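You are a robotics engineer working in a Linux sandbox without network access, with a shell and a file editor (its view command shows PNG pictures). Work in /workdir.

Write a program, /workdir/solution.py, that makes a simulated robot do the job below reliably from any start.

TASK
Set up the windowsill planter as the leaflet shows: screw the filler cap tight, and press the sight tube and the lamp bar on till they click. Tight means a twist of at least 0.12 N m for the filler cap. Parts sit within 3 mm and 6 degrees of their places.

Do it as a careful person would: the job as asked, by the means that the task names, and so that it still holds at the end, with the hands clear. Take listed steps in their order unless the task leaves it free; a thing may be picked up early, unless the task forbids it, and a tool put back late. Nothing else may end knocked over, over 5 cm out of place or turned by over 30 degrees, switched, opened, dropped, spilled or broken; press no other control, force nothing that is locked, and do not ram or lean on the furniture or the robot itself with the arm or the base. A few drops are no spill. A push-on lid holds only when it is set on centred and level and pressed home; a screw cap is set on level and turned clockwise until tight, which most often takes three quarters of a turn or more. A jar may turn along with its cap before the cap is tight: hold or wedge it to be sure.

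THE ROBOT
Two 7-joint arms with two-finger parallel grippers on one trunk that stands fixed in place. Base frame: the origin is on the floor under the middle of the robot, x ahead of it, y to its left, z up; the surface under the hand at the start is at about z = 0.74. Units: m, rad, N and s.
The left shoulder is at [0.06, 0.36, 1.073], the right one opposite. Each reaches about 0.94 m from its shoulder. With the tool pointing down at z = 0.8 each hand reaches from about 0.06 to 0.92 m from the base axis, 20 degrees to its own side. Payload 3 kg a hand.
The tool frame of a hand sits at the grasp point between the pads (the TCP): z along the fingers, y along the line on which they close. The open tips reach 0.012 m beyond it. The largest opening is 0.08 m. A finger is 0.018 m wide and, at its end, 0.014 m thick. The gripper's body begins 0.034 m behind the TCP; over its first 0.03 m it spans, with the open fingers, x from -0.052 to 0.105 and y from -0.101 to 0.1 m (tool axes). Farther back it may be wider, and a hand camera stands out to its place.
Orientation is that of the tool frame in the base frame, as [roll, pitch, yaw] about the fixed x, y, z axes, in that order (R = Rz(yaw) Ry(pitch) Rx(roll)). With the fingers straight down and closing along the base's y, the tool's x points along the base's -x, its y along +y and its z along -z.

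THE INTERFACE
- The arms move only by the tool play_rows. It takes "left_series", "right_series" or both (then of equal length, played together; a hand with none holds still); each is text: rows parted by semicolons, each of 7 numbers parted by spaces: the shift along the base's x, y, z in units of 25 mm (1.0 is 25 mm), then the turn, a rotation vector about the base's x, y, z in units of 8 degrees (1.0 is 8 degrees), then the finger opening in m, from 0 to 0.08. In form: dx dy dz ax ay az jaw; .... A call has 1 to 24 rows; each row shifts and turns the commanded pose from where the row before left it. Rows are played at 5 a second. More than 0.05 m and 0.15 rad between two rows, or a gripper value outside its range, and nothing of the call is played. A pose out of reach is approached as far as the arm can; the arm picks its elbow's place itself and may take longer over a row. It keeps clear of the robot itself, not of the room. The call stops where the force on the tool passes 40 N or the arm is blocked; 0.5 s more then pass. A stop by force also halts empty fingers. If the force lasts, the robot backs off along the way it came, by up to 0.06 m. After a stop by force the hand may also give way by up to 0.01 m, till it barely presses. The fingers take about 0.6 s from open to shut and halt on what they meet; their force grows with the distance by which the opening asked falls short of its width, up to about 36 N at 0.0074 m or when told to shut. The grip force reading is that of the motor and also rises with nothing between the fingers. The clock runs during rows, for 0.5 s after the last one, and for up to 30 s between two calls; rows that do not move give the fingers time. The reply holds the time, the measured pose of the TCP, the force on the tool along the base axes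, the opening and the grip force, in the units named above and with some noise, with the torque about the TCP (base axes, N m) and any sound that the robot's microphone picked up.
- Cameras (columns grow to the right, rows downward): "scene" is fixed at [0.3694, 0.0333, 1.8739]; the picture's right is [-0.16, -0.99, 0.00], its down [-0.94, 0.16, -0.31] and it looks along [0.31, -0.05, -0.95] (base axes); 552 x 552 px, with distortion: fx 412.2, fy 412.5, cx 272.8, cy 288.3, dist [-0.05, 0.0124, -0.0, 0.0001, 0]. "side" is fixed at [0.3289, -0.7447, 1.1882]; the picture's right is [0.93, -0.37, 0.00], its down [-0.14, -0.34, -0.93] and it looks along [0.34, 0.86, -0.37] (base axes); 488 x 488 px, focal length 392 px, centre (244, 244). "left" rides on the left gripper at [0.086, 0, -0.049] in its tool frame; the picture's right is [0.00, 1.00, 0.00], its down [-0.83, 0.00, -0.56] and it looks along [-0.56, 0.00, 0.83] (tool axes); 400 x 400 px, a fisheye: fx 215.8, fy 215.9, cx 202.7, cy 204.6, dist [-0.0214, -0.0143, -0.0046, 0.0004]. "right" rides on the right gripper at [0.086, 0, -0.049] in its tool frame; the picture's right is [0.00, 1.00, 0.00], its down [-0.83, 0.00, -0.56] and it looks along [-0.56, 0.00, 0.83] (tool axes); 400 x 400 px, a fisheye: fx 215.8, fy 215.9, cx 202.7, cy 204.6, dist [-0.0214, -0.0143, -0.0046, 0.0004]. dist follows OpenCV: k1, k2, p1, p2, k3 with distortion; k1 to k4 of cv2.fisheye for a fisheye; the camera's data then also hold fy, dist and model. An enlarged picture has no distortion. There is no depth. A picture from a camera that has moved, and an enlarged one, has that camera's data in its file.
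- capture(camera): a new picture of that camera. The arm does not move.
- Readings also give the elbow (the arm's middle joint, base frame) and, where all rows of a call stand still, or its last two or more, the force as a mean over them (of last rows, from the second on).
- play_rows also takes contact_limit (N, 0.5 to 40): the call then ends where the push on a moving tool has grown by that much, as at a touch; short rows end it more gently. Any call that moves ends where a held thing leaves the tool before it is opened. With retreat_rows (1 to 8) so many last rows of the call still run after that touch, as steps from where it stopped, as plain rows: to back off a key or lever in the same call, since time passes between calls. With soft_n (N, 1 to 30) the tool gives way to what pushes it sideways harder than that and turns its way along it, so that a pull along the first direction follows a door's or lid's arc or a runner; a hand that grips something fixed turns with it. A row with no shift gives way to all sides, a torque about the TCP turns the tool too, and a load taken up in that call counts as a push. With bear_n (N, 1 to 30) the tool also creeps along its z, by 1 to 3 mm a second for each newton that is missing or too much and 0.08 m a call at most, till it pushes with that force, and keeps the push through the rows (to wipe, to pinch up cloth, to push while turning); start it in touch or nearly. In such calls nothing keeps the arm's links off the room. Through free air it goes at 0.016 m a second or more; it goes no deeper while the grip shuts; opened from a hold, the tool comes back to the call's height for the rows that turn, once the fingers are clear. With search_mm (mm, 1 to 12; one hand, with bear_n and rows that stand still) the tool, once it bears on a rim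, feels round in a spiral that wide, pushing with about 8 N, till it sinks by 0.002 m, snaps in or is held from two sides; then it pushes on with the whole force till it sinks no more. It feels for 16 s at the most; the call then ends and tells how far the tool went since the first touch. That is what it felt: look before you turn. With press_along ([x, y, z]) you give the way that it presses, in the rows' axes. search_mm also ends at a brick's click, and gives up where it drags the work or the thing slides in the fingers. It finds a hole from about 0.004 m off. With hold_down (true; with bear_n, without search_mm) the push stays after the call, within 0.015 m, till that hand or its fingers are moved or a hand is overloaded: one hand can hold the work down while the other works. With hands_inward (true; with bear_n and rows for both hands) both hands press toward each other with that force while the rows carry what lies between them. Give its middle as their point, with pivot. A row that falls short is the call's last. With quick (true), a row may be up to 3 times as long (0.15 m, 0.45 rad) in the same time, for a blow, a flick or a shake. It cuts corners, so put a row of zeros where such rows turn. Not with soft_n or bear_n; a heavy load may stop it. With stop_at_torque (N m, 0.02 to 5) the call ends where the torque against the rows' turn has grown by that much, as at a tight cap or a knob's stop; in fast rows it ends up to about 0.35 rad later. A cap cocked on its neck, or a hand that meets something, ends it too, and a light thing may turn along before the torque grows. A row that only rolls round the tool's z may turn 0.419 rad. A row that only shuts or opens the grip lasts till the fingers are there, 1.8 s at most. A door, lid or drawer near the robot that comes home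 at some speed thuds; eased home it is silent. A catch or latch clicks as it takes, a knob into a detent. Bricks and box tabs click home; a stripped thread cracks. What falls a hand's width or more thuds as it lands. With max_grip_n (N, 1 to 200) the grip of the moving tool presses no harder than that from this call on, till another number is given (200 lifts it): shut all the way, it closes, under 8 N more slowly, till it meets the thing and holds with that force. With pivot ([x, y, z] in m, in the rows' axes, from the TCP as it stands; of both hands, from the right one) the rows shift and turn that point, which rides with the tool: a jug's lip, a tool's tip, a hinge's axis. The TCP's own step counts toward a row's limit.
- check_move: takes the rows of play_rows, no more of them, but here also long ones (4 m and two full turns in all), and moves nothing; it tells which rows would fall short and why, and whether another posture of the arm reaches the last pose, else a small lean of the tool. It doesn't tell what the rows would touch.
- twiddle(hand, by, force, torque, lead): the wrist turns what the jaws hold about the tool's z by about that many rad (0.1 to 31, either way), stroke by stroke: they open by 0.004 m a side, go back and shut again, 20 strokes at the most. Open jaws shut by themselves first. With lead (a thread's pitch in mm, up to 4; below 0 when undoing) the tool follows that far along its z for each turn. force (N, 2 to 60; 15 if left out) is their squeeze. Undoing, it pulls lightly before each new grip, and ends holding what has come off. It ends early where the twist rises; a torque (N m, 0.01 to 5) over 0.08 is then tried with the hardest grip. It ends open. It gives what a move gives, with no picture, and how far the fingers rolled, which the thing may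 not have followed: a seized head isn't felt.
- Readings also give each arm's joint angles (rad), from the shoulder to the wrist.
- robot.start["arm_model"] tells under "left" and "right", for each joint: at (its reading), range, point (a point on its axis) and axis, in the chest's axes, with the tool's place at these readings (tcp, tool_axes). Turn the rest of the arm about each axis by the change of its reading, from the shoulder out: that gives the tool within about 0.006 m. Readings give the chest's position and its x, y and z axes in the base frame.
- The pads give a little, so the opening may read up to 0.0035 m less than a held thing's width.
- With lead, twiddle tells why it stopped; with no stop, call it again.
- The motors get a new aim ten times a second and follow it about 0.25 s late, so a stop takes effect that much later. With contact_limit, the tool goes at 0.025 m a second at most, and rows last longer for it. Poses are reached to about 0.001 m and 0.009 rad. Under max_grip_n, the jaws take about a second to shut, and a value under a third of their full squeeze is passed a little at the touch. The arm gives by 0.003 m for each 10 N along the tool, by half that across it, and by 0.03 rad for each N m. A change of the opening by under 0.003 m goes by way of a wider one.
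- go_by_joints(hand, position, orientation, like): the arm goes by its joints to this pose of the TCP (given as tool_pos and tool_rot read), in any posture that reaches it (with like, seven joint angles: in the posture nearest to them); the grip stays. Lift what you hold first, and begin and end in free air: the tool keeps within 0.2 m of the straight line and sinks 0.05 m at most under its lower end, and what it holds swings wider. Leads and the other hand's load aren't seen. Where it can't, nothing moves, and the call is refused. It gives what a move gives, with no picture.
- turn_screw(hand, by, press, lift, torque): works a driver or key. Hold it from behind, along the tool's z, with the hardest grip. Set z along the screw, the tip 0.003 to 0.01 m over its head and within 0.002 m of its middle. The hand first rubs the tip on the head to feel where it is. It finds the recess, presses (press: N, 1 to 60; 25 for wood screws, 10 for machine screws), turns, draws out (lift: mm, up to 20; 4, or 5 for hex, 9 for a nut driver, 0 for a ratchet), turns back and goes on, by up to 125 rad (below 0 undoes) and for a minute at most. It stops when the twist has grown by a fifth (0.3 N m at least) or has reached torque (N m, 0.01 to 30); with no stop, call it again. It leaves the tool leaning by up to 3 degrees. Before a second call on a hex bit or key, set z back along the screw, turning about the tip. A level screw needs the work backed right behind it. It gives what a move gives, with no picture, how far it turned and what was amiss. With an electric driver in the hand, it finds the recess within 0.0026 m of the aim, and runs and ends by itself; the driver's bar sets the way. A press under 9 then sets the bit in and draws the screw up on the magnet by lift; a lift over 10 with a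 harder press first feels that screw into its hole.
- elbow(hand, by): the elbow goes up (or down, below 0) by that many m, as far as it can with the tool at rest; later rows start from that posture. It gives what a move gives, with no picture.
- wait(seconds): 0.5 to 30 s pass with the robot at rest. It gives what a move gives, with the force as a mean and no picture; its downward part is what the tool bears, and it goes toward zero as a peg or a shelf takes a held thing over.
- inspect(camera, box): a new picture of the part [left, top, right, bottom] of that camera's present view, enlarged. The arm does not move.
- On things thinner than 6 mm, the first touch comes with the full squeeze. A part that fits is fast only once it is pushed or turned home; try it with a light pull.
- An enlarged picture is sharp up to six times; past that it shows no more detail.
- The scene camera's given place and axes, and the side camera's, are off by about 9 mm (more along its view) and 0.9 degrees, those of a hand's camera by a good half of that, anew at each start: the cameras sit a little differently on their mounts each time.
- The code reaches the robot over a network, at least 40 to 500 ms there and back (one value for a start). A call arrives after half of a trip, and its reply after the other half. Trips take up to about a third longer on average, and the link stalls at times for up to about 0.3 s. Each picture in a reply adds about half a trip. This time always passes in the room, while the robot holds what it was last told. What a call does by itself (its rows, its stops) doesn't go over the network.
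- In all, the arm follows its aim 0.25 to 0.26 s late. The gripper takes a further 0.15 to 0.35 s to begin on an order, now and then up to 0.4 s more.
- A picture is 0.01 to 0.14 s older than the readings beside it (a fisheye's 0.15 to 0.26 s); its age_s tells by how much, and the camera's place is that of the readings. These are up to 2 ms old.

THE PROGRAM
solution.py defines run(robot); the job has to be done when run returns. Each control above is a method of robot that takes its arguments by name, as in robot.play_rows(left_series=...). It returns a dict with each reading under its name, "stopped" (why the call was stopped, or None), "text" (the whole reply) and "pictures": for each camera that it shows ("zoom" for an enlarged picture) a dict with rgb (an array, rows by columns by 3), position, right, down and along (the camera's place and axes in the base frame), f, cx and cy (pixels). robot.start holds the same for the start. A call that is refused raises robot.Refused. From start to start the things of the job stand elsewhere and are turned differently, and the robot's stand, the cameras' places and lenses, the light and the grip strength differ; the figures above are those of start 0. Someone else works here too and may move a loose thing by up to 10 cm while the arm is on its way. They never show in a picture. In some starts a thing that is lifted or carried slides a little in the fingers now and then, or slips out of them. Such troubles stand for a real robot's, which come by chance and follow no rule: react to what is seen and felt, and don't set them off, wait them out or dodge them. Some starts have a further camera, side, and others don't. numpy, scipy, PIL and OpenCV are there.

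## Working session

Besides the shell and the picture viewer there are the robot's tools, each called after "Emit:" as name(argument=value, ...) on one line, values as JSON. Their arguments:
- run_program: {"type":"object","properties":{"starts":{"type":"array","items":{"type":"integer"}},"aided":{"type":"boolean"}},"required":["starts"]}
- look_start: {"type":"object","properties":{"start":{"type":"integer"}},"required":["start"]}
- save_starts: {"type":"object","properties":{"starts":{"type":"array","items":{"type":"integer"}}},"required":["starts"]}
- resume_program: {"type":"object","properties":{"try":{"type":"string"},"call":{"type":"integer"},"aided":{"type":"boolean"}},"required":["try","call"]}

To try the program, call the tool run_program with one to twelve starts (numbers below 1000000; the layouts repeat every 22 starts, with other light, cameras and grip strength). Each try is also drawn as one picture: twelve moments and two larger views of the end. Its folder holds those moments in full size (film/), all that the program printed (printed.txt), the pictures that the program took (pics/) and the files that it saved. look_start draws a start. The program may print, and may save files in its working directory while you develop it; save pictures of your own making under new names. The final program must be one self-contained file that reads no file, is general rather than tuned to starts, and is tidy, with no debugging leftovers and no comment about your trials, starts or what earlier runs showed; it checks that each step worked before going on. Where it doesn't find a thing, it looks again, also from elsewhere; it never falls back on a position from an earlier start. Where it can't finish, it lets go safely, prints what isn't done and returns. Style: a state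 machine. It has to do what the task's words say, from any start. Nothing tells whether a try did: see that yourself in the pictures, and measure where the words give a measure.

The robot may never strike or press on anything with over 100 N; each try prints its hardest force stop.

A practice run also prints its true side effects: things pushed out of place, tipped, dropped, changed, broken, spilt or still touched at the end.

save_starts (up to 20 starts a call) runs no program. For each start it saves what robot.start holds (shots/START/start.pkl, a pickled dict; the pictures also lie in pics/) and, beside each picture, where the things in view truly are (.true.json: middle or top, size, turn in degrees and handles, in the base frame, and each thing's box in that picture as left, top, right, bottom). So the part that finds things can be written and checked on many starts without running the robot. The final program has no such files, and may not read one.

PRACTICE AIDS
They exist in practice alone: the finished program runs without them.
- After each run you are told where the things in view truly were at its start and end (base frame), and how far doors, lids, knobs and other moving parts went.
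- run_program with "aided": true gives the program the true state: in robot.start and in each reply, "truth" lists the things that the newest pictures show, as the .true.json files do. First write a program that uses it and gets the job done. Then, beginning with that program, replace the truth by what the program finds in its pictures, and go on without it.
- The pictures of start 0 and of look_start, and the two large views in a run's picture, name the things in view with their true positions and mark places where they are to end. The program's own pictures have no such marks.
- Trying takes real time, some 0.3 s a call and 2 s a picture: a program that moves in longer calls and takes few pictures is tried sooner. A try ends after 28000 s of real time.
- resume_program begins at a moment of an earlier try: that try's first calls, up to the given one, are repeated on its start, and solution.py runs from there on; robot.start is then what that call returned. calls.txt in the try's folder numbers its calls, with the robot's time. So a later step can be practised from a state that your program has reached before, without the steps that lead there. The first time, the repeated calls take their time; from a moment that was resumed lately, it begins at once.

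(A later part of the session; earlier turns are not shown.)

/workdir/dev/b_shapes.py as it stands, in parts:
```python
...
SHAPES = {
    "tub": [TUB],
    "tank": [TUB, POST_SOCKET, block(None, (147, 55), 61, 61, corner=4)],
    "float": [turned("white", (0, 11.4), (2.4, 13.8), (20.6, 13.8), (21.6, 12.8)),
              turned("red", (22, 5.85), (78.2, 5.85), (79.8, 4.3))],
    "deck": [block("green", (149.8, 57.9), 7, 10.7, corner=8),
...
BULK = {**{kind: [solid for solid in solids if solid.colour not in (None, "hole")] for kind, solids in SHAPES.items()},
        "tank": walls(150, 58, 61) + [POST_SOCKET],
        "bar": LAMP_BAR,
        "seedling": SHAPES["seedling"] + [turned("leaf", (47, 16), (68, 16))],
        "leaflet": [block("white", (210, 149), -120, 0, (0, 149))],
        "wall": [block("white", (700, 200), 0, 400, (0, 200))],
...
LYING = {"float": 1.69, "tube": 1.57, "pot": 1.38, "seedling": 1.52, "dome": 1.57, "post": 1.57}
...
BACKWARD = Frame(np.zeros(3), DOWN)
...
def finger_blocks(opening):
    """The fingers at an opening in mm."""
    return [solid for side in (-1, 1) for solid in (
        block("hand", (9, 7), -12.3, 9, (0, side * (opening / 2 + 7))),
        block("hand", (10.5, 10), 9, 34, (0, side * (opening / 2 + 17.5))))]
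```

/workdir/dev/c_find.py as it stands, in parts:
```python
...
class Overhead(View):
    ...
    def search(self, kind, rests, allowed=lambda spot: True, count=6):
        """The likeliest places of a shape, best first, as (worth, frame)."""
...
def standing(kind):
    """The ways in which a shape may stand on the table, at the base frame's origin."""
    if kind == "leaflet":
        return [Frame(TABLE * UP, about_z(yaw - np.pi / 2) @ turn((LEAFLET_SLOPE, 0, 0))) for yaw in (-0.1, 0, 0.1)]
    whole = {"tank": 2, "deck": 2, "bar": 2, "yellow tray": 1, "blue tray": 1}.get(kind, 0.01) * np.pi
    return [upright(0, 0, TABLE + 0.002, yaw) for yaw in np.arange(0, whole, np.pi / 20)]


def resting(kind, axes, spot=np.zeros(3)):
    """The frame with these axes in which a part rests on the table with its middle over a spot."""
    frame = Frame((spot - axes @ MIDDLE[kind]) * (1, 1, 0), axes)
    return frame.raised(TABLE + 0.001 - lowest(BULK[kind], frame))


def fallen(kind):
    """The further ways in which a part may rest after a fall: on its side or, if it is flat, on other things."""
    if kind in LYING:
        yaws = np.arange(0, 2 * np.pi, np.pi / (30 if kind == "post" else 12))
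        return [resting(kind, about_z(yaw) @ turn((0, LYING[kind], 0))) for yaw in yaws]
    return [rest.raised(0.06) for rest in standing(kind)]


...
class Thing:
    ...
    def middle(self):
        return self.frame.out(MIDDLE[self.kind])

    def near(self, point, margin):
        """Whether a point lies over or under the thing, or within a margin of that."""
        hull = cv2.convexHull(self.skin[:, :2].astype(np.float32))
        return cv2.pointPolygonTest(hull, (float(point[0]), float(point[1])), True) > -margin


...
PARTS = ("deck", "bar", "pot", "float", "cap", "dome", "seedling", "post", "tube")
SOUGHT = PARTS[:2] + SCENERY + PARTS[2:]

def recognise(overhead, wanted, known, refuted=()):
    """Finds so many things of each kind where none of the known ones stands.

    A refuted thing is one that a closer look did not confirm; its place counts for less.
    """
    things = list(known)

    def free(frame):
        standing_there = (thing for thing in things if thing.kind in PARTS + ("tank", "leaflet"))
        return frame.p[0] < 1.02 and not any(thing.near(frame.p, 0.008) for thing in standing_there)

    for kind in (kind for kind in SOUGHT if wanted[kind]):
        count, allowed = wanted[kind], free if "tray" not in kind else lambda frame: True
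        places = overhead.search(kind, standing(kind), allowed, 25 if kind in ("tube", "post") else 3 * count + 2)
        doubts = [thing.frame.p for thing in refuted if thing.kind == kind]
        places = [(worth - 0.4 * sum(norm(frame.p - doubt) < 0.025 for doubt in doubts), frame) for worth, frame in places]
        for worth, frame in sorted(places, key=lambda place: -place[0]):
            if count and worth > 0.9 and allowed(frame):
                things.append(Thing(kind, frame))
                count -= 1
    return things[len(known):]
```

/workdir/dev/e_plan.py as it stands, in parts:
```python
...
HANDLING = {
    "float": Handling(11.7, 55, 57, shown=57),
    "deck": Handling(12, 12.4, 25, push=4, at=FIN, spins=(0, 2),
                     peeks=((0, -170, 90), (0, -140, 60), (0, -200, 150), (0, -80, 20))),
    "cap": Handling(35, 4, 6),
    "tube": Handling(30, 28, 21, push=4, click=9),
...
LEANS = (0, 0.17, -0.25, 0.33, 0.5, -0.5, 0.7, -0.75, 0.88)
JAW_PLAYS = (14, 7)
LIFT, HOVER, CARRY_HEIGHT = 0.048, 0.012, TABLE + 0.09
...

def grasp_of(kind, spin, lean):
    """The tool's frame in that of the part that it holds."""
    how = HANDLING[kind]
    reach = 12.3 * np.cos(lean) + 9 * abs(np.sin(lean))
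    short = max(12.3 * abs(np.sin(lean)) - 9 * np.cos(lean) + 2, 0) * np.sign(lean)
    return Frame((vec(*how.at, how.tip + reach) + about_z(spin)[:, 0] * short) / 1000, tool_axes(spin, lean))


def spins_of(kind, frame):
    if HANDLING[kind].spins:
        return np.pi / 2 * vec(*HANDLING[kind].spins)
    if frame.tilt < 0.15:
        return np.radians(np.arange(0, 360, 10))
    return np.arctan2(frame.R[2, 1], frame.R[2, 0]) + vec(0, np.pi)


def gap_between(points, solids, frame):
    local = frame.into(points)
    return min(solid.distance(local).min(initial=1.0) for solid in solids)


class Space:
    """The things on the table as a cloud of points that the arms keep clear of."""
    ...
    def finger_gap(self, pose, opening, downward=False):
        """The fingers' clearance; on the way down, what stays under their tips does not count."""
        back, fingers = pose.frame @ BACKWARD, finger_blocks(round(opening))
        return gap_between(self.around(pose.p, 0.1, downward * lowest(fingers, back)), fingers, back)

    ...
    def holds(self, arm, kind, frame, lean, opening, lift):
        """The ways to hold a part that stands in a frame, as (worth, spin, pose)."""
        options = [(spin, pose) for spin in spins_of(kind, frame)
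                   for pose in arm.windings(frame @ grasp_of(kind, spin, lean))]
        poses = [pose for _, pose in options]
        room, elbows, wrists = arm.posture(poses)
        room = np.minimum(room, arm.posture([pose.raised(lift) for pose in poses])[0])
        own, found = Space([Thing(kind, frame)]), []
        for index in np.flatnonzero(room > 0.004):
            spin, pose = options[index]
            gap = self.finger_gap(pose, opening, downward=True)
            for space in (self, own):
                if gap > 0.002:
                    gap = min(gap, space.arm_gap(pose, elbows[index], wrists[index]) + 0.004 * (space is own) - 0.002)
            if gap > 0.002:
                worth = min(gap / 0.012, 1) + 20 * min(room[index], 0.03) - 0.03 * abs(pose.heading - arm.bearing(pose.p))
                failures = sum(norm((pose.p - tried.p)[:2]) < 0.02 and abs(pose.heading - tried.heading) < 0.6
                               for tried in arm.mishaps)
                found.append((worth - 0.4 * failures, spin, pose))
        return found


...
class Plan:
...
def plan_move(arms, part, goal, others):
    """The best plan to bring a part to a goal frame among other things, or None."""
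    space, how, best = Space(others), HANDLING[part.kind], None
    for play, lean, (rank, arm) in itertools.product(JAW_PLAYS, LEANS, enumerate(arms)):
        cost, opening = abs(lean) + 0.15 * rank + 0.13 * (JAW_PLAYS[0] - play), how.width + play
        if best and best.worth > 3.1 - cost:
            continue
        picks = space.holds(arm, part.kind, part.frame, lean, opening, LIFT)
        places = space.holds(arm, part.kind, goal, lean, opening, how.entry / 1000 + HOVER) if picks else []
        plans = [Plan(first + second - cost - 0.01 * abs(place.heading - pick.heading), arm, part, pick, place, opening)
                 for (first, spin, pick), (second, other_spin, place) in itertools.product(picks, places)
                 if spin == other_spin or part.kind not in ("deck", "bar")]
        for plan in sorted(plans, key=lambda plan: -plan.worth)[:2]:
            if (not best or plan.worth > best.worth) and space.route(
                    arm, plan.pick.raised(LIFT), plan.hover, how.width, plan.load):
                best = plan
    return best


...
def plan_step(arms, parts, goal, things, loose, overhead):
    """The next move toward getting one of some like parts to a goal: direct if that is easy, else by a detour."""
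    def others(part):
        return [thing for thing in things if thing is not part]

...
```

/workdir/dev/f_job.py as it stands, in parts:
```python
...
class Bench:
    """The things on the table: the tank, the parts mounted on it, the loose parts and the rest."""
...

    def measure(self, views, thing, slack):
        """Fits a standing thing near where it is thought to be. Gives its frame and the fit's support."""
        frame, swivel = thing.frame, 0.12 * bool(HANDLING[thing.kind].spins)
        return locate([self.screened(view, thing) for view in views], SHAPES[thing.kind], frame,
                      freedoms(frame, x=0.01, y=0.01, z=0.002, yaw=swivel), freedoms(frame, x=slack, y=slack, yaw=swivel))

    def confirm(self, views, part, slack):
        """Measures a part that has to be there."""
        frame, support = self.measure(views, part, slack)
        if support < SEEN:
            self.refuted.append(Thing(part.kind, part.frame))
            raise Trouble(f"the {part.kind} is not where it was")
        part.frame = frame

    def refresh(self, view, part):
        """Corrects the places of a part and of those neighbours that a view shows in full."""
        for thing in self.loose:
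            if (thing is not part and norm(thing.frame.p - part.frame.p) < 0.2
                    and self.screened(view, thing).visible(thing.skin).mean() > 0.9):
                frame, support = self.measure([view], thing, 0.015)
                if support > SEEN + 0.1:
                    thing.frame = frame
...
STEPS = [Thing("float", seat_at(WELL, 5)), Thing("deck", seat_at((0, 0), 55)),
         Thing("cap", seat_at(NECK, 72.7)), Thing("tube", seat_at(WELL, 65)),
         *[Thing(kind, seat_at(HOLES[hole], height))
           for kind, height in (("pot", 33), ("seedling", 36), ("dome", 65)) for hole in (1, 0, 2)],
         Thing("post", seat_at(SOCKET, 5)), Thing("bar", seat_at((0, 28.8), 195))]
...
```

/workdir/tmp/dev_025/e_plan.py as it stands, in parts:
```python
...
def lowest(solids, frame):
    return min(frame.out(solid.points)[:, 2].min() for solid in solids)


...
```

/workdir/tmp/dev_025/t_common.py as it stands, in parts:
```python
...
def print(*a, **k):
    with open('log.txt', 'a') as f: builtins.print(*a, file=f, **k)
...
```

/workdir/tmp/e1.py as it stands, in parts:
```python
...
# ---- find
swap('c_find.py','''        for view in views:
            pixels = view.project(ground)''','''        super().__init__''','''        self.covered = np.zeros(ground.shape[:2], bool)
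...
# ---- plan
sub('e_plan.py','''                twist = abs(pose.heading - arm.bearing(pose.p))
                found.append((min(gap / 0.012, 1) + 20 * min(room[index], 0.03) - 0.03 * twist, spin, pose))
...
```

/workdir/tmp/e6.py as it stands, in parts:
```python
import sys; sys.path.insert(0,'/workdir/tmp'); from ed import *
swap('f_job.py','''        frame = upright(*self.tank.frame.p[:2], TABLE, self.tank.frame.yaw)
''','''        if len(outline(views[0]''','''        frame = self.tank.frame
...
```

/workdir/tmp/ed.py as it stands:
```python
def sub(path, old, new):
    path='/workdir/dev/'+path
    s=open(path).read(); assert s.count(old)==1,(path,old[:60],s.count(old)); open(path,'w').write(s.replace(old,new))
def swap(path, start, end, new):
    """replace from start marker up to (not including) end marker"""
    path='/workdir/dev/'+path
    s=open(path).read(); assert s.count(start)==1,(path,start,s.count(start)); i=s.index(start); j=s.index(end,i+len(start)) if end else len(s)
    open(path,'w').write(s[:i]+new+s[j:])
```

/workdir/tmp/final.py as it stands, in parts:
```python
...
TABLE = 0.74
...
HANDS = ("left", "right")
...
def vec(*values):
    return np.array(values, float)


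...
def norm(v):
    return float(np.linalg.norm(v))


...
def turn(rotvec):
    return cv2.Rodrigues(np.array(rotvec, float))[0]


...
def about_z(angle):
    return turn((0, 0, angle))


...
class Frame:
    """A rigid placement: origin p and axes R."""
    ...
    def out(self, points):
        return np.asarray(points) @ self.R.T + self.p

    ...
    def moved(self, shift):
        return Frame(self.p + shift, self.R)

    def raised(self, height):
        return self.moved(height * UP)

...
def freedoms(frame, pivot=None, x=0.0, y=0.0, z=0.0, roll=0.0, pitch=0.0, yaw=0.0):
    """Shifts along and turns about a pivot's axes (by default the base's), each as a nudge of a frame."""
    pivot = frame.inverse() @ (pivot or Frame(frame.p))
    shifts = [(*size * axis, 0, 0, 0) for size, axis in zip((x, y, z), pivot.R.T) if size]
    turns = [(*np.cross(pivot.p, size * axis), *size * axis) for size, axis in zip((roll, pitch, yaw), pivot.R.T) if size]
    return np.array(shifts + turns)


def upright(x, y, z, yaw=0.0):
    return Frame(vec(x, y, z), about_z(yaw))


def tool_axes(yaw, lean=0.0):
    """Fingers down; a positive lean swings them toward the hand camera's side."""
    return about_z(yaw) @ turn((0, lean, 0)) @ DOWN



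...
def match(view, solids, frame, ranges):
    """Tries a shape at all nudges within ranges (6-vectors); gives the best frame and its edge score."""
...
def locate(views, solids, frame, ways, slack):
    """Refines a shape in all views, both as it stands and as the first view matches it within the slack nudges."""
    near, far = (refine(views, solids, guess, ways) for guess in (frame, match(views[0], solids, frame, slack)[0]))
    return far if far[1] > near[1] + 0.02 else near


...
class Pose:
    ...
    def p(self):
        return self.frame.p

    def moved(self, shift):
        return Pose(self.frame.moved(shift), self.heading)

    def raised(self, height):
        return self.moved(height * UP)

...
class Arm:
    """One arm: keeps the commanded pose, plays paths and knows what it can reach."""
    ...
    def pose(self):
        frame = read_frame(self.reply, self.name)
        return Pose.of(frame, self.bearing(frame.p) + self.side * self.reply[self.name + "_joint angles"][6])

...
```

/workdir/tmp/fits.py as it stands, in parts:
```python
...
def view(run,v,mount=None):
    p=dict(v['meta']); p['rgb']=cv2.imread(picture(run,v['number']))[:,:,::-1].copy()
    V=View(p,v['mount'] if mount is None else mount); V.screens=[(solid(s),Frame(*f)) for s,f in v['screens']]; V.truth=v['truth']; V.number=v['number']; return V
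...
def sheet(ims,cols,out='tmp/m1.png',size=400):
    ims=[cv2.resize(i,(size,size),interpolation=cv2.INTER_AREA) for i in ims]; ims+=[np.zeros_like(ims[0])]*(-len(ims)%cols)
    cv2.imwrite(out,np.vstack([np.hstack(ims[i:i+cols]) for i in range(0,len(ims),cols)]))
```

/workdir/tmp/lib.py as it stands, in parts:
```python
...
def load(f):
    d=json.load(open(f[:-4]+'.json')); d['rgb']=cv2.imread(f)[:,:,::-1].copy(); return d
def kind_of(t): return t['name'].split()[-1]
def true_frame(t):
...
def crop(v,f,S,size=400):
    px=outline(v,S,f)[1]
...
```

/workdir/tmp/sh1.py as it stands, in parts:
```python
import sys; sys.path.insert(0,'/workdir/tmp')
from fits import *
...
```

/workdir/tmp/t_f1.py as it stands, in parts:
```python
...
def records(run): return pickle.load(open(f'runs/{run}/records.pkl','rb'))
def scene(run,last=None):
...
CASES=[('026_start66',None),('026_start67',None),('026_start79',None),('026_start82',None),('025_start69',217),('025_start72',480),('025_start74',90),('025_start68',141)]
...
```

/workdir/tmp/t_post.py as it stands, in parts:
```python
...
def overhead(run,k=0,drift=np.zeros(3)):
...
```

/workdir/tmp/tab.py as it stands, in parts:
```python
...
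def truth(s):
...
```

```bash
cd /workdir; python3 - <<'E'
import sys; sys.path.insert(0,'/workdir/tmp')
from ed import *
swap('c_find.py','def recognise(',None,'''def rests_near(part):
    """The frames in which a part that may have fallen can truly rest, where it was seen from afar."""
    kind, spot = part.kind, part.middle
    if kind in LYING and kind != "post":
        return [resting(kind, rest.R, spot) for rest in standing(kind) + fallen(kind)]
    leans = [np.zeros(3)] + [tilt * about_z(way)[0] for tilt in (0.08, 0.17, 0.28, 0.42) for way in np.arange(8) * np.pi / 4]
    return [resting(kind, turn(lean) @ part.frame.R, spot).raised(height)
            for lean in leans for height in ((0, 0.012, 0.03, 0.055) if norm(lean) < 0.1 else (0,))]


def recognise(overhead, wanted, known, refuted=(), changed=None):
    """Finds so many things of each kind where none of the known ones stands.

    A refuted thing is one that a closer look did not confirm; its place counts for less.
    changed tells the spots to which a part may have been moved or have fallen.
    """
    things = list(known)

    def free(spot):
        standing_there = (thing for thing in things if thing.kind in PARTS + ("tank", "leaflet"))
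        return spot[0] < 1.02 and not any(thing.near(spot, 0.008) for thing in standing_there)

    def weighed(kind, rests, allowed, cost=0.0):
        many = 25 if kind in ("tube", "post") else 3 * wanted[kind] + 2
        for worth, frame in overhead.search(kind, rests, allowed, many):
            thing = Thing(kind, frame)
            doubts = sum(other.kind == kind and norm(other.middle - thing.middle) < 0.025 for other in refuted)
            yield worth - cost - 0.4 * doubts, thing, allowed

    def take(options, least):
        """Adds the best options; gives how many things of their kind are still missing."""
        for worth, thing, allowed in sorted(options, key=lambda option: -option[0]):
            if worth > least and missing[thing.kind] and allowed(thing.middle):
                things.append(thing)
                missing[thing.kind] -= 1

    missing = Counter(wanted)
    for kind in (kind for kind in SOUGHT if wanted[kind]):
        options = list(weighed(kind, standing(kind), free if "tray" not in kind else lambda spot: True))
        if changed and kind in PARTS:
            take(options, 1.3)
            options = [(worth + 0.2 * changed(thing.middle), thing, allowed) for worth, thing, allowed in options]
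            if missing[kind]:
                options += weighed(kind, fallen(kind), lambda spot: changed(spot) and (free(spot) or kind not in LYING), -0.1)
        take(options, 0.9)
    return things[len(known):]
''')
swap('f_job.py','    def measure(self, views, thing, slack):','    def confirm(','''    def measure(self, views, thing, slack):
        """Fits a thing near where it is thought to be. Gives its frame and the fit's support."""
        frame, pivot, tipping = thing.frame, Frame(thing.middle), 0.05 * (thing.frame.tilt > 0.03)
        swivel = 0.12 * bool(HANDLING[thing.kind].spins or tipping)
        return locate([self.screened(view, thing) for view in views], SHAPES[thing.kind], frame,
                      freedoms(frame, pivot, 0.01, 0.01, 0.002, tipping, tipping, swivel),
                      freedoms(frame, pivot, x=slack, y=slack, yaw=swivel))

    def examine(self, view, part):
        """Finds how a part rests that may have fallen."""
        screened, pivot, fits = self.screened(view, part), Frame(part.middle), []
        matches = [match(screened, SHAPES[part.kind], rest, freedoms(rest, pivot, x=0.018, y=0.018, yaw=0.12))
                   for rest in rests_near(part)]
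        for part.frame, _ in sorted(matches, key=lambda entry: -entry[1])[:8]:
            for _ in range(3):
                part.frame, support = self.measure([view], part, 0.003)
            fits.append((support - 0.03 * (part.frame.tilt > 0.03), part.frame))
        support, part.frame = max(fits, key=lambda fit: fit[0])
        return support

''')
E
cat > tmp/t_f3.py <<'E'
from t_f1 import *
rng=np.random.default_rng(0); ims=[]
def centre(kind,frame):
    own=np.vstack([s.points for s in BULK[kind]]+[[(0,0,0)]]); return frame.out((own.min(0)+own.max(0))/2)
for run,_ in CASES[:4]:
    R=records(run); st=[r for r in R if r['tag']=='state'][0]; o,truth=scene(run)
    T=[t for t in truth if kind_of(t) in PARTS and kind_of(t) not in [m[0] for m in st['mounted']] and not(t['centre'][2] < 0.7 or (t['tilt'] < 3 and t['foot_top_z'][0] < 0.747))]
    looks=[r for r in R if isinstance(r['tag'],tuple)]; wides=[i for i,r in enumerate(looks) if r['tag'][0]=='wide']
    assert len(wides)==len(T)
    for t,i in zip(T,wides):
        kind=kind_of(t)
        if t['tilt']>170 or (sys.argv[1:] and kind not in sys.argv[1:]): continue
        b=Bench(); b.tank=Thing('tank',Frame(*st['tank'])); b.mounted=[Thing(k,Frame(p,r)) for k,p,r in st['mounted']]
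        if b.tank.near(t['centre'],0) : continue
        v=view(run,looks[i+(kind not in('deck','bar','post'))])
        c=o.search(kind,standing(kind),lambda s:norm((s-t['centre'])[:2])<0.04,3)+o.search(kind,fallen(kind),lambda s:norm((s-t['centre'])[:2])<0.04,3)
        w,f=max(c,key=lambda c:c[0]); part=Thing(kind,f); b.loose=[part]; t0=time.time()
        su=b.examine(v,part)
        print(run[-2:],kind,'scene %.2f t%.0f'%(w,np.degrees(f.tilt)),'sup %.2f'%su,'tilt %.0f/%d'%(np.degrees(part.frame.tilt),t['tilt']),'err',np.round(1000*(centre(kind,part.frame)-t['centre']),1),'%.0fs'%(time.time()-t0))
        ims.append(crop(v,part.frame,SHAPES[kind],330))
sheet(ims,6,size=330)
E
cd tmp; OMP_NUM_THREADS=1 timeout 570 python3 t_f3.py
```

```text
66 dome scene 1.08 t90 sup 0.96 tilt 91/90 err [-0.2 -0.4 -0.3] 8s
66 seedling scene 1.74 t87 sup 0.96 tilt 88/87 err [-1.2  0.4  0.7] 9s
66 post scene 1.28 t90 sup 0.83 tilt 91/100 err [ 18.9   3.2 -15.1] 7s
67 seedling scene 1.72 t87 sup 0.96 tilt 86/87 err [-0.3 -0.1  1.6] 9s
67 dome scene 1.14 t90 sup 0.95 tilt 87/90 err [-1.1  0.8  0.7] 7s
67 pot scene 1.52 t79 sup 0.95 tilt 79/79 err [ 1.1  0.8 -0.5] 6s
67 post scene 1.76 t90 sup 0.88 tilt 91/90 err [ 2.4  4.3 -7.3] 9s
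67 bar scene 1.74 t0 sup 0.95 tilt 8/8 err [0.1 0.1 0.2] 9s
79 pot scene 1.69 t79 sup 0.96 tilt 79/79 err [-0.3  0.1  0. ] 7s
79 post scene 1.56 t90 sup 0.87 tilt 90/90 err [ 2.4 -1.4  4.6] 12s
82 float scene 1.63 t97 sup 0.97 tilt 97/97 err [-0.5  0.1  0.3] 9s
82 deck scene 1.69 t0 sup 0.95 tilt 11/11 err [-1.  -0.6 -0.2] 9s
82 seedling scene 1.74 t87 sup 0.97 tilt 86/87 err [-1.   0.1  0.9] 9s
82 pot scene 0.97 t0 sup 0.75 tilt 0/10 err [ -8.5 -13.2 -11. ] 7s
82 dome scene 0.68 t90 sup 0.43 tilt 93/124 err [ 0.2 10.1  1. ] 8s
82 tube scene 1.69 t90 sup 0.97 tilt 90/90 err [-0.   0.9  0.8] 11s
```

View /workdir/tmp/m1.png

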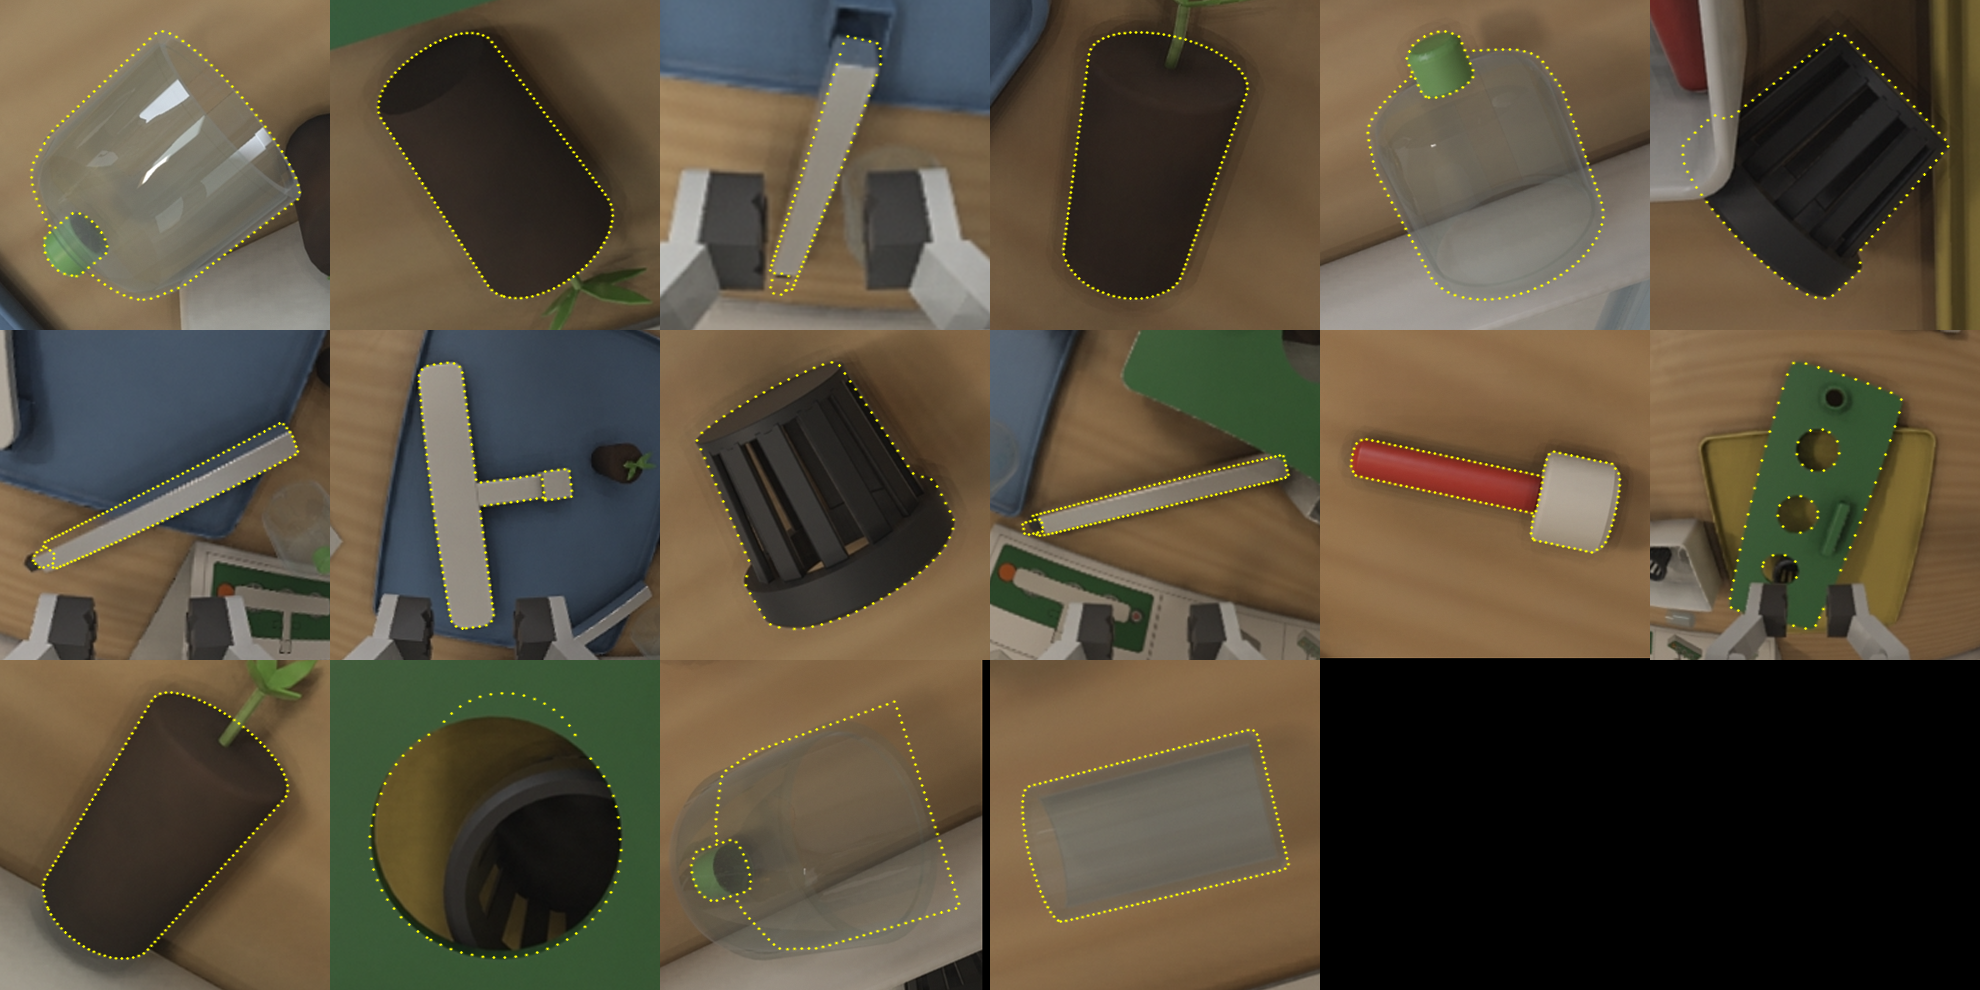

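```bash
cd /workdir; cat tmp/t_plan.py | head -60
```

```text
exec(open('/workdir/tmp/lib.py').read())
def seat(at,z): return Frame(vec(*at,z)/1000)
STEPS=[("float",seat(WELL,5)),("deck",seat((0,0),55)),("cap",seat(NECK,65)),("tube",seat(WELL,65)),*[(k,seat(HOLES[i],z)) for k,z in(("pot",33),("seedling",36),("dome",65)) for i in(1,0,2)],("post",seat(SOCKET,5)),("bar",seat((0,28.8),195))]
class Rb: pass
for s in map(int,sys.argv[1:]):
    rb=Rb(); rb.start=pickle.load(open(f'shots/{s}/start.pkl','rb')); arms=[Arm(rb,h) for h in HANDS]; t0=time.time()
    T=[Thing(kind_of(t),true_frame(t)) for t in tab.truth(s)]; g=lambda k:[t for t in T if t.kind==k]; tank=g('tank')[0]; b=g('bar')[0].frame.p; loose=[t for t in T if t is not tank]
    T+=[Thing('leaflet',standing('leaflet')[1].moved(vec(b[0]+.175,b[1]+.38,0))),Thing('wall',upright(b[0]+.37,0,TABLE,-np.pi/2)),Thing('blue tray',upright(b[0]-.005,b[1]+.075,TABLE)),Thing('yellow tray',upright(b[0]+.005,b[1]+.74,TABLE))]
    T0=[Thing(t.kind,t.frame) for t in T]; O=Rb(); O.bare=lambda p:p[:,1].min()>b[1]-.08 and not any(t.near(p.mean(0),.03) for t in T0 if 'tray' in t.kind)
    out=[]
    for k,st in STEPS:
      goal=tank.frame@st
      for n in range(4):
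        P=plan_step(arms,[t for t in loose if t.kind==k],goal,T,loose,O)
        if not P and k in('cap','tube'):
            pl=[t for t in T if t is tank or (t.kind in('float','deck','cap') and t not in loose)]; part=[t for t in loose if t.kind==k][0]; D=plan_drag(arms,part,goal,T,pl)
            if D:
                sh=D.goal.p-D.part.frame.p; out.append('DRAG%s'%(sh*1000)); goal=goal.moved(sh)
                for t in pl: t.frame=t.frame.moved(sh)
                continue
        if not P: part=[t for t in loose if t.kind==k][0]; out.append(k[:2]+'-NONE(%.2f,%.2f)'%tuple(part.frame.p[:2])); part.frame=goal; loose.remove(part); break
        a=P.arm; lean=np.arcsin((about_z(-P.pick.heading)@P.pick.frame.R)[0,2]); P.part.frame=P.place.frame@P.load.frame
        if P.worth<2.4 or not (P.purpose=='seat') or abs(lean)>.3: out.append('%s%s%s%s%s'%(P.part.kind[:3],a.name[0].upper(),'%+.2f'%-lean if abs(lean)>.1 else '','(%.1f%s)'%(P.worth,'n'*(P.opening-HANDLING[P.part.kind].width<10)),'' if (P.purpose=='seat') else '>%.2f,%.2f'%tuple(P.part.frame.p[:2])))
        if a is not arms[0]: arms.reverse()
        if (P.purpose=='seat'): loose.remove(P.part); break
    print(s,'%.0fs'%(time.time()-t0),' '.join(out),flush=True)
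```

```bash
cd /workdir; python3 - <<'E'
import sys; sys.path.insert(0,'/workdir/tmp')
from ed import *
sub('e_plan.py','''JAW_PLAYS = (14, 7)''','''RAISING_LEANS = (1.15, -0.8, 1.3, -0.65, 1.0, -0.95, 1.45)
JAW_PLAYS = (14, 7)''')
swap('e_plan.py','def grasp_of(','def spins_of(','''def grasp_of(kind, spin, lean):
    """The tool's frame in that of the part that it holds. The tips stop short of the part's far side."""
    how, along, across = HANDLING[kind], np.cos(lean), abs(np.sin(lean))
    short = max(12.3 * across - 9 * along + 2 * (lean < 1), 12.3 * across + 9 * along - how.width / 2 + 1.5
                if abs(lean) > 0.6 and kind in ("float", "post") else 0, 0)
    reach = 12.3 * along + 9 * across
    return Frame((vec(*how.at, how.tip + reach) + about_z(spin)[:, 0] * short * np.sign(lean)) / 1000, tool_axes(spin, lean))


''')
sub('e_plan.py','''            gap = self.finger_gap(pose, opening, downward=True)
''','''            gap = self.finger_gap(pose, opening, downward=True)
            if lowest(finger_blocks(round(opening)), pose.frame @ BACKWARD) < floor:
                continue
''')
sub('e_plan.py','''        own, found = Space([Thing(kind, frame)]), []
''','''        own, floor, found = Space([Thing(kind, frame)]), lowest(BULK[kind], frame) - 0.002, []
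''')
sub('e_plan.py','''    for play, lean, (rank, arm) in itertools.product(JAW_PLAYS, LEANS, enumerate(arms)):
        cost, opening = abs(lean) + 0.15 * rank + 0.13 * (JAW_PLAYS[0] - play), how.width + play
''','''    lying = part.frame.tilt > 1
    for play, lean, (rank, arm) in itertools.product(JAW_PLAYS, RAISING_LEANS if lying else LEANS, enumerate(arms)):
        cost, opening = (0.5 if lying else 1) * abs(lean) + 0.15 * rank + 0.13 * (JAW_PLAYS[0] - play), how.width + play
''')
E
cat > tmp/t_p2.py <<'E'
exec(open('/workdir/tmp/lib.py').read())
class Rb: pass
rng=np.random.default_rng(int(sys.argv[1]))
for s in map(int,sys.argv[1:]):
    rb=Rb(); rb.start=pickle.load(open(f'shots/{s}/start.pkl','rb')); arms=[Arm(rb,h) for h in HANDS]; t0=time.time()
    T=[Thing(kind_of(t),true_frame(t)) for t in tab.truth(s)]; g=lambda k:[t for t in T if t.kind==k]; tank=g('tank')[0]; b=g('bar')[0].frame.p; loose=[t for t in T if t is not tank]
    T+=[Thing('leaflet',standing('leaflet')[1].moved(vec(b[0]+.175,b[1]+.38,0))),Thing('wall',upright(b[0]+.37,0,TABLE,-np.pi/2)),Thing('blue tray',upright(b[0]-.005,b[1]+.075,TABLE)),Thing('yellow tray',upright(b[0]+.005,b[1]+.74,TABLE))]
    T0=[Thing(t.kind,t.frame) for t in T]; O=Rb(); O.bare=lambda p:p[:,1].min()>b[1]-.08 and not any(t.near(p.mean(0),.03) for t in T0 if 'tray' in t.kind)
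    out=[]; done=set()
    for st in STEPS:
        k=st.kind; goal=tank.frame@st.frame; part=[t for t in loose if t.kind==k][0]
        if k in LYING and k not in done:
            done.add(k); home=part.frame.p; others=Space([t for t in T if t is not part])
            for _ in range(50):
                u=rng.random()**2; spot=home+(goal.p-home)*u+rng.normal(0,.03,3)
                part.frame=resting(k,about_z(rng.uniform(0,6.28))@turn((0,LYING[k],0)),spot)
                if gap_between(others.points,BULK[k],part.frame)>0.002 and not tank.near(part.middle,0.01): break
            t1=time.time(); P=plan_step(arms,[part],goal,T,loose,O); ax=part.frame.R[:,2]
            d='%s(%.2f,%.2f,%d)'%(k[:4],*part.middle[:2],np.degrees(np.arctan2(ax[1],ax[0])))
            if P:
                lean=-np.arcsin((about_z(-P.place.heading)@P.place.frame.R)[0,2]); out.append(d+'%s%+.2f w%.1f %s'%(P.arm.name[0].upper(),lean,P.worth,'' if P.purpose=='seat' else 'ASIDE-'+P.part.kind[:3]))
            else: out.append(d+'NONE')
            out[-1]+=' %.0fs;'%(time.time()-t1)
        part.frame=goal; loose.remove(part)
    print(s,' '.join(out),flush=True)
E
cd tmp; export OMP_NUM_THREADS=1; ls ../shots | tr '\n' ' '; (timeout 500 python3 t_p2.py 0 1 2 3 4 5 > o1.txt 2>&1 &  timeout 500 python3 t_p2.py 6 7 8 9 10 11 > o2.txt 2>&1; wait); cat o1.txt o2.txt
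```

```text
0 1 10 11 12 13 14 15 16 17 18 19 2 20 21 3 4 5 6 7 8 9 0 floa(0.50,0.26,152)L-0.00 w3.2 ASIDE-pot 3s; tube(0.76,0.43,-138)L+1.30 w2.4  1s; pot(0.51,0.04,-125)L-0.65 w2.5 ASIDE-pot 2s; seed(0.58,0.05,128)R-0.80 w1.9  2s; dome(0.63,-0.07,18)NONE 3s; post(0.85,-0.16,-96)R-0.00 w3.0 ASIDE-bar 4s;
1 floa(0.56,0.26,-87)NONE 3s; tube(0.57,0.13,93)NONE 3s; pot(0.69,0.34,3)NONE 3s; seed(0.52,-0.01,60)NONE 3s; dome(0.39,0.01,69)L-0.00 w3.2 ASIDE-dom 3s; post(0.68,-0.10,171)NONE 7s;
2 floa(0.54,0.20,14)NONE 3s; tube(0.52,0.07,100)NONE 3s; pot(0.46,0.22,-36)L-0.65 w1.8  2s; seed(0.42,-0.12,-117)NONE 3s; dome(0.53,-0.19,-147)L-0.80 w2.7  0s; post(0.80,-0.21,92)NONE 5s;
3 floa(0.53,0.22,132)NONE 2s; tube(0.56,0.13,59)NONE 2s; pot(0.57,0.31,-36)NONE 4s; seed(0.60,-0.19,4)NONE 3s; dome(0.76,0.06,-101)NONE 2s; post(0.74,-0.29,-54)R-0.00 w3.0 ASIDE-bar 6s;
4 floa(0.55,0.29,-29)NONE 3s; tube(0.59,0.30,-81)L-0.00 w3.2 ASIDE-pot 3s; pot(0.57,0.42,-95)L-0.65 w2.1  1s; seed(0.72,0.00,40)L-0.00 w3.2 ASIDE-see 4s; dome(0.49,0.00,-1)NONE 3s; post(0.70,-0.14,16)NONE 5s;
5 floa(0.65,0.22,-134)NONE 3s; tube(0.43,0.17,-162)NONE 2s; pot(0.58,0.30,-38)L-0.95 w1.9  1s; seed(0.41,-0.15,-174)NONE 3s; dome(0.68,-0.03,64)L-0.80 w2.6  1s; post(0.69,-0.24,-161)R-0.00 w3.0 ASIDE-bar 3s;
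6 floa(0.69,0.27,17)NONE 2s; tube(0.85,0.23,43)NONE 2s; pot(0.51,0.21,38)L+1.00 w2.6 ASIDE-pot 2s; seed(0.58,0.07,-10)NONE 3s; dome(0.82,-0.07,-42)NONE 3s; post(0.72,-0.17,-13)R+1.45 w2.0 ASIDE-pos 1s;
7 floa(0.64,0.06,-46)NONE 3s; tube(0.47,0.29,-119)NONE 3s; pot(0.58,0.28,42)L-0.65 w2.7  0s; seed(0.77,0.04,-45)NONE 3s; dome(0.56,-0.11,134)NONE 2s; post(0.74,-0.18,-48)R+1.30 w1.7  1s;
8 floa(0.71,0.41,165)L+1.45 w2.2 ASIDE-flo 1s; tube(0.77,0.17,39)NONE 3s; pot(0.75,0.28,-123)NONE 3s; seed(0.49,0.06,31)NONE 4s; dome(0.78,0.05,-143)NONE 3s; post(0.76,0.08,-101)NONE 6s;
9 floa(0.39,0.26,171)L-0.00 w3.2 ASIDE-pot 4s; tube(0.51,0.01,-96)NONE 3s; pot(0.54,0.19,-155)L-0.00 w3.2 ASIDE-see 4s; seed(0.52,0.01,-146)R+1.30 w1.7 ASIDE-see 2s; dome(0.60,-0.17,4)L-0.00 w3.0 ASIDE-dom 4s; post(0.80,0.05,-109)NONE 7s;
10 floa(0.39,0.17,-138)L+0.17 w3.0 ASIDE-pot 5s; tube(0.50,0.09,-20)NONE 4s; pot(0.54,0.10,-94)NONE 3s; seed(0.54,-0.06,-106)NONE 3s; dome(0.43,-0.05,68)R-0.80 w2.6  1s; post(0.72,-0.25,66)NONE 5s;
11 floa(0.81,0.20,55)NONE 3s; tube(0.53,0.06,-163)L+1.30 w1.8  1s; pot(0.50,0.28,110)L+1.15 w2.0 ASIDE-pot 1s; seed(0.60,-0.01,100)NONE 3s; dome(0.80,-0.16,-89)R-0.00 w3.0 ASIDE-dom 3s; post(0.80,-0.21,109)NONE 6s;
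```

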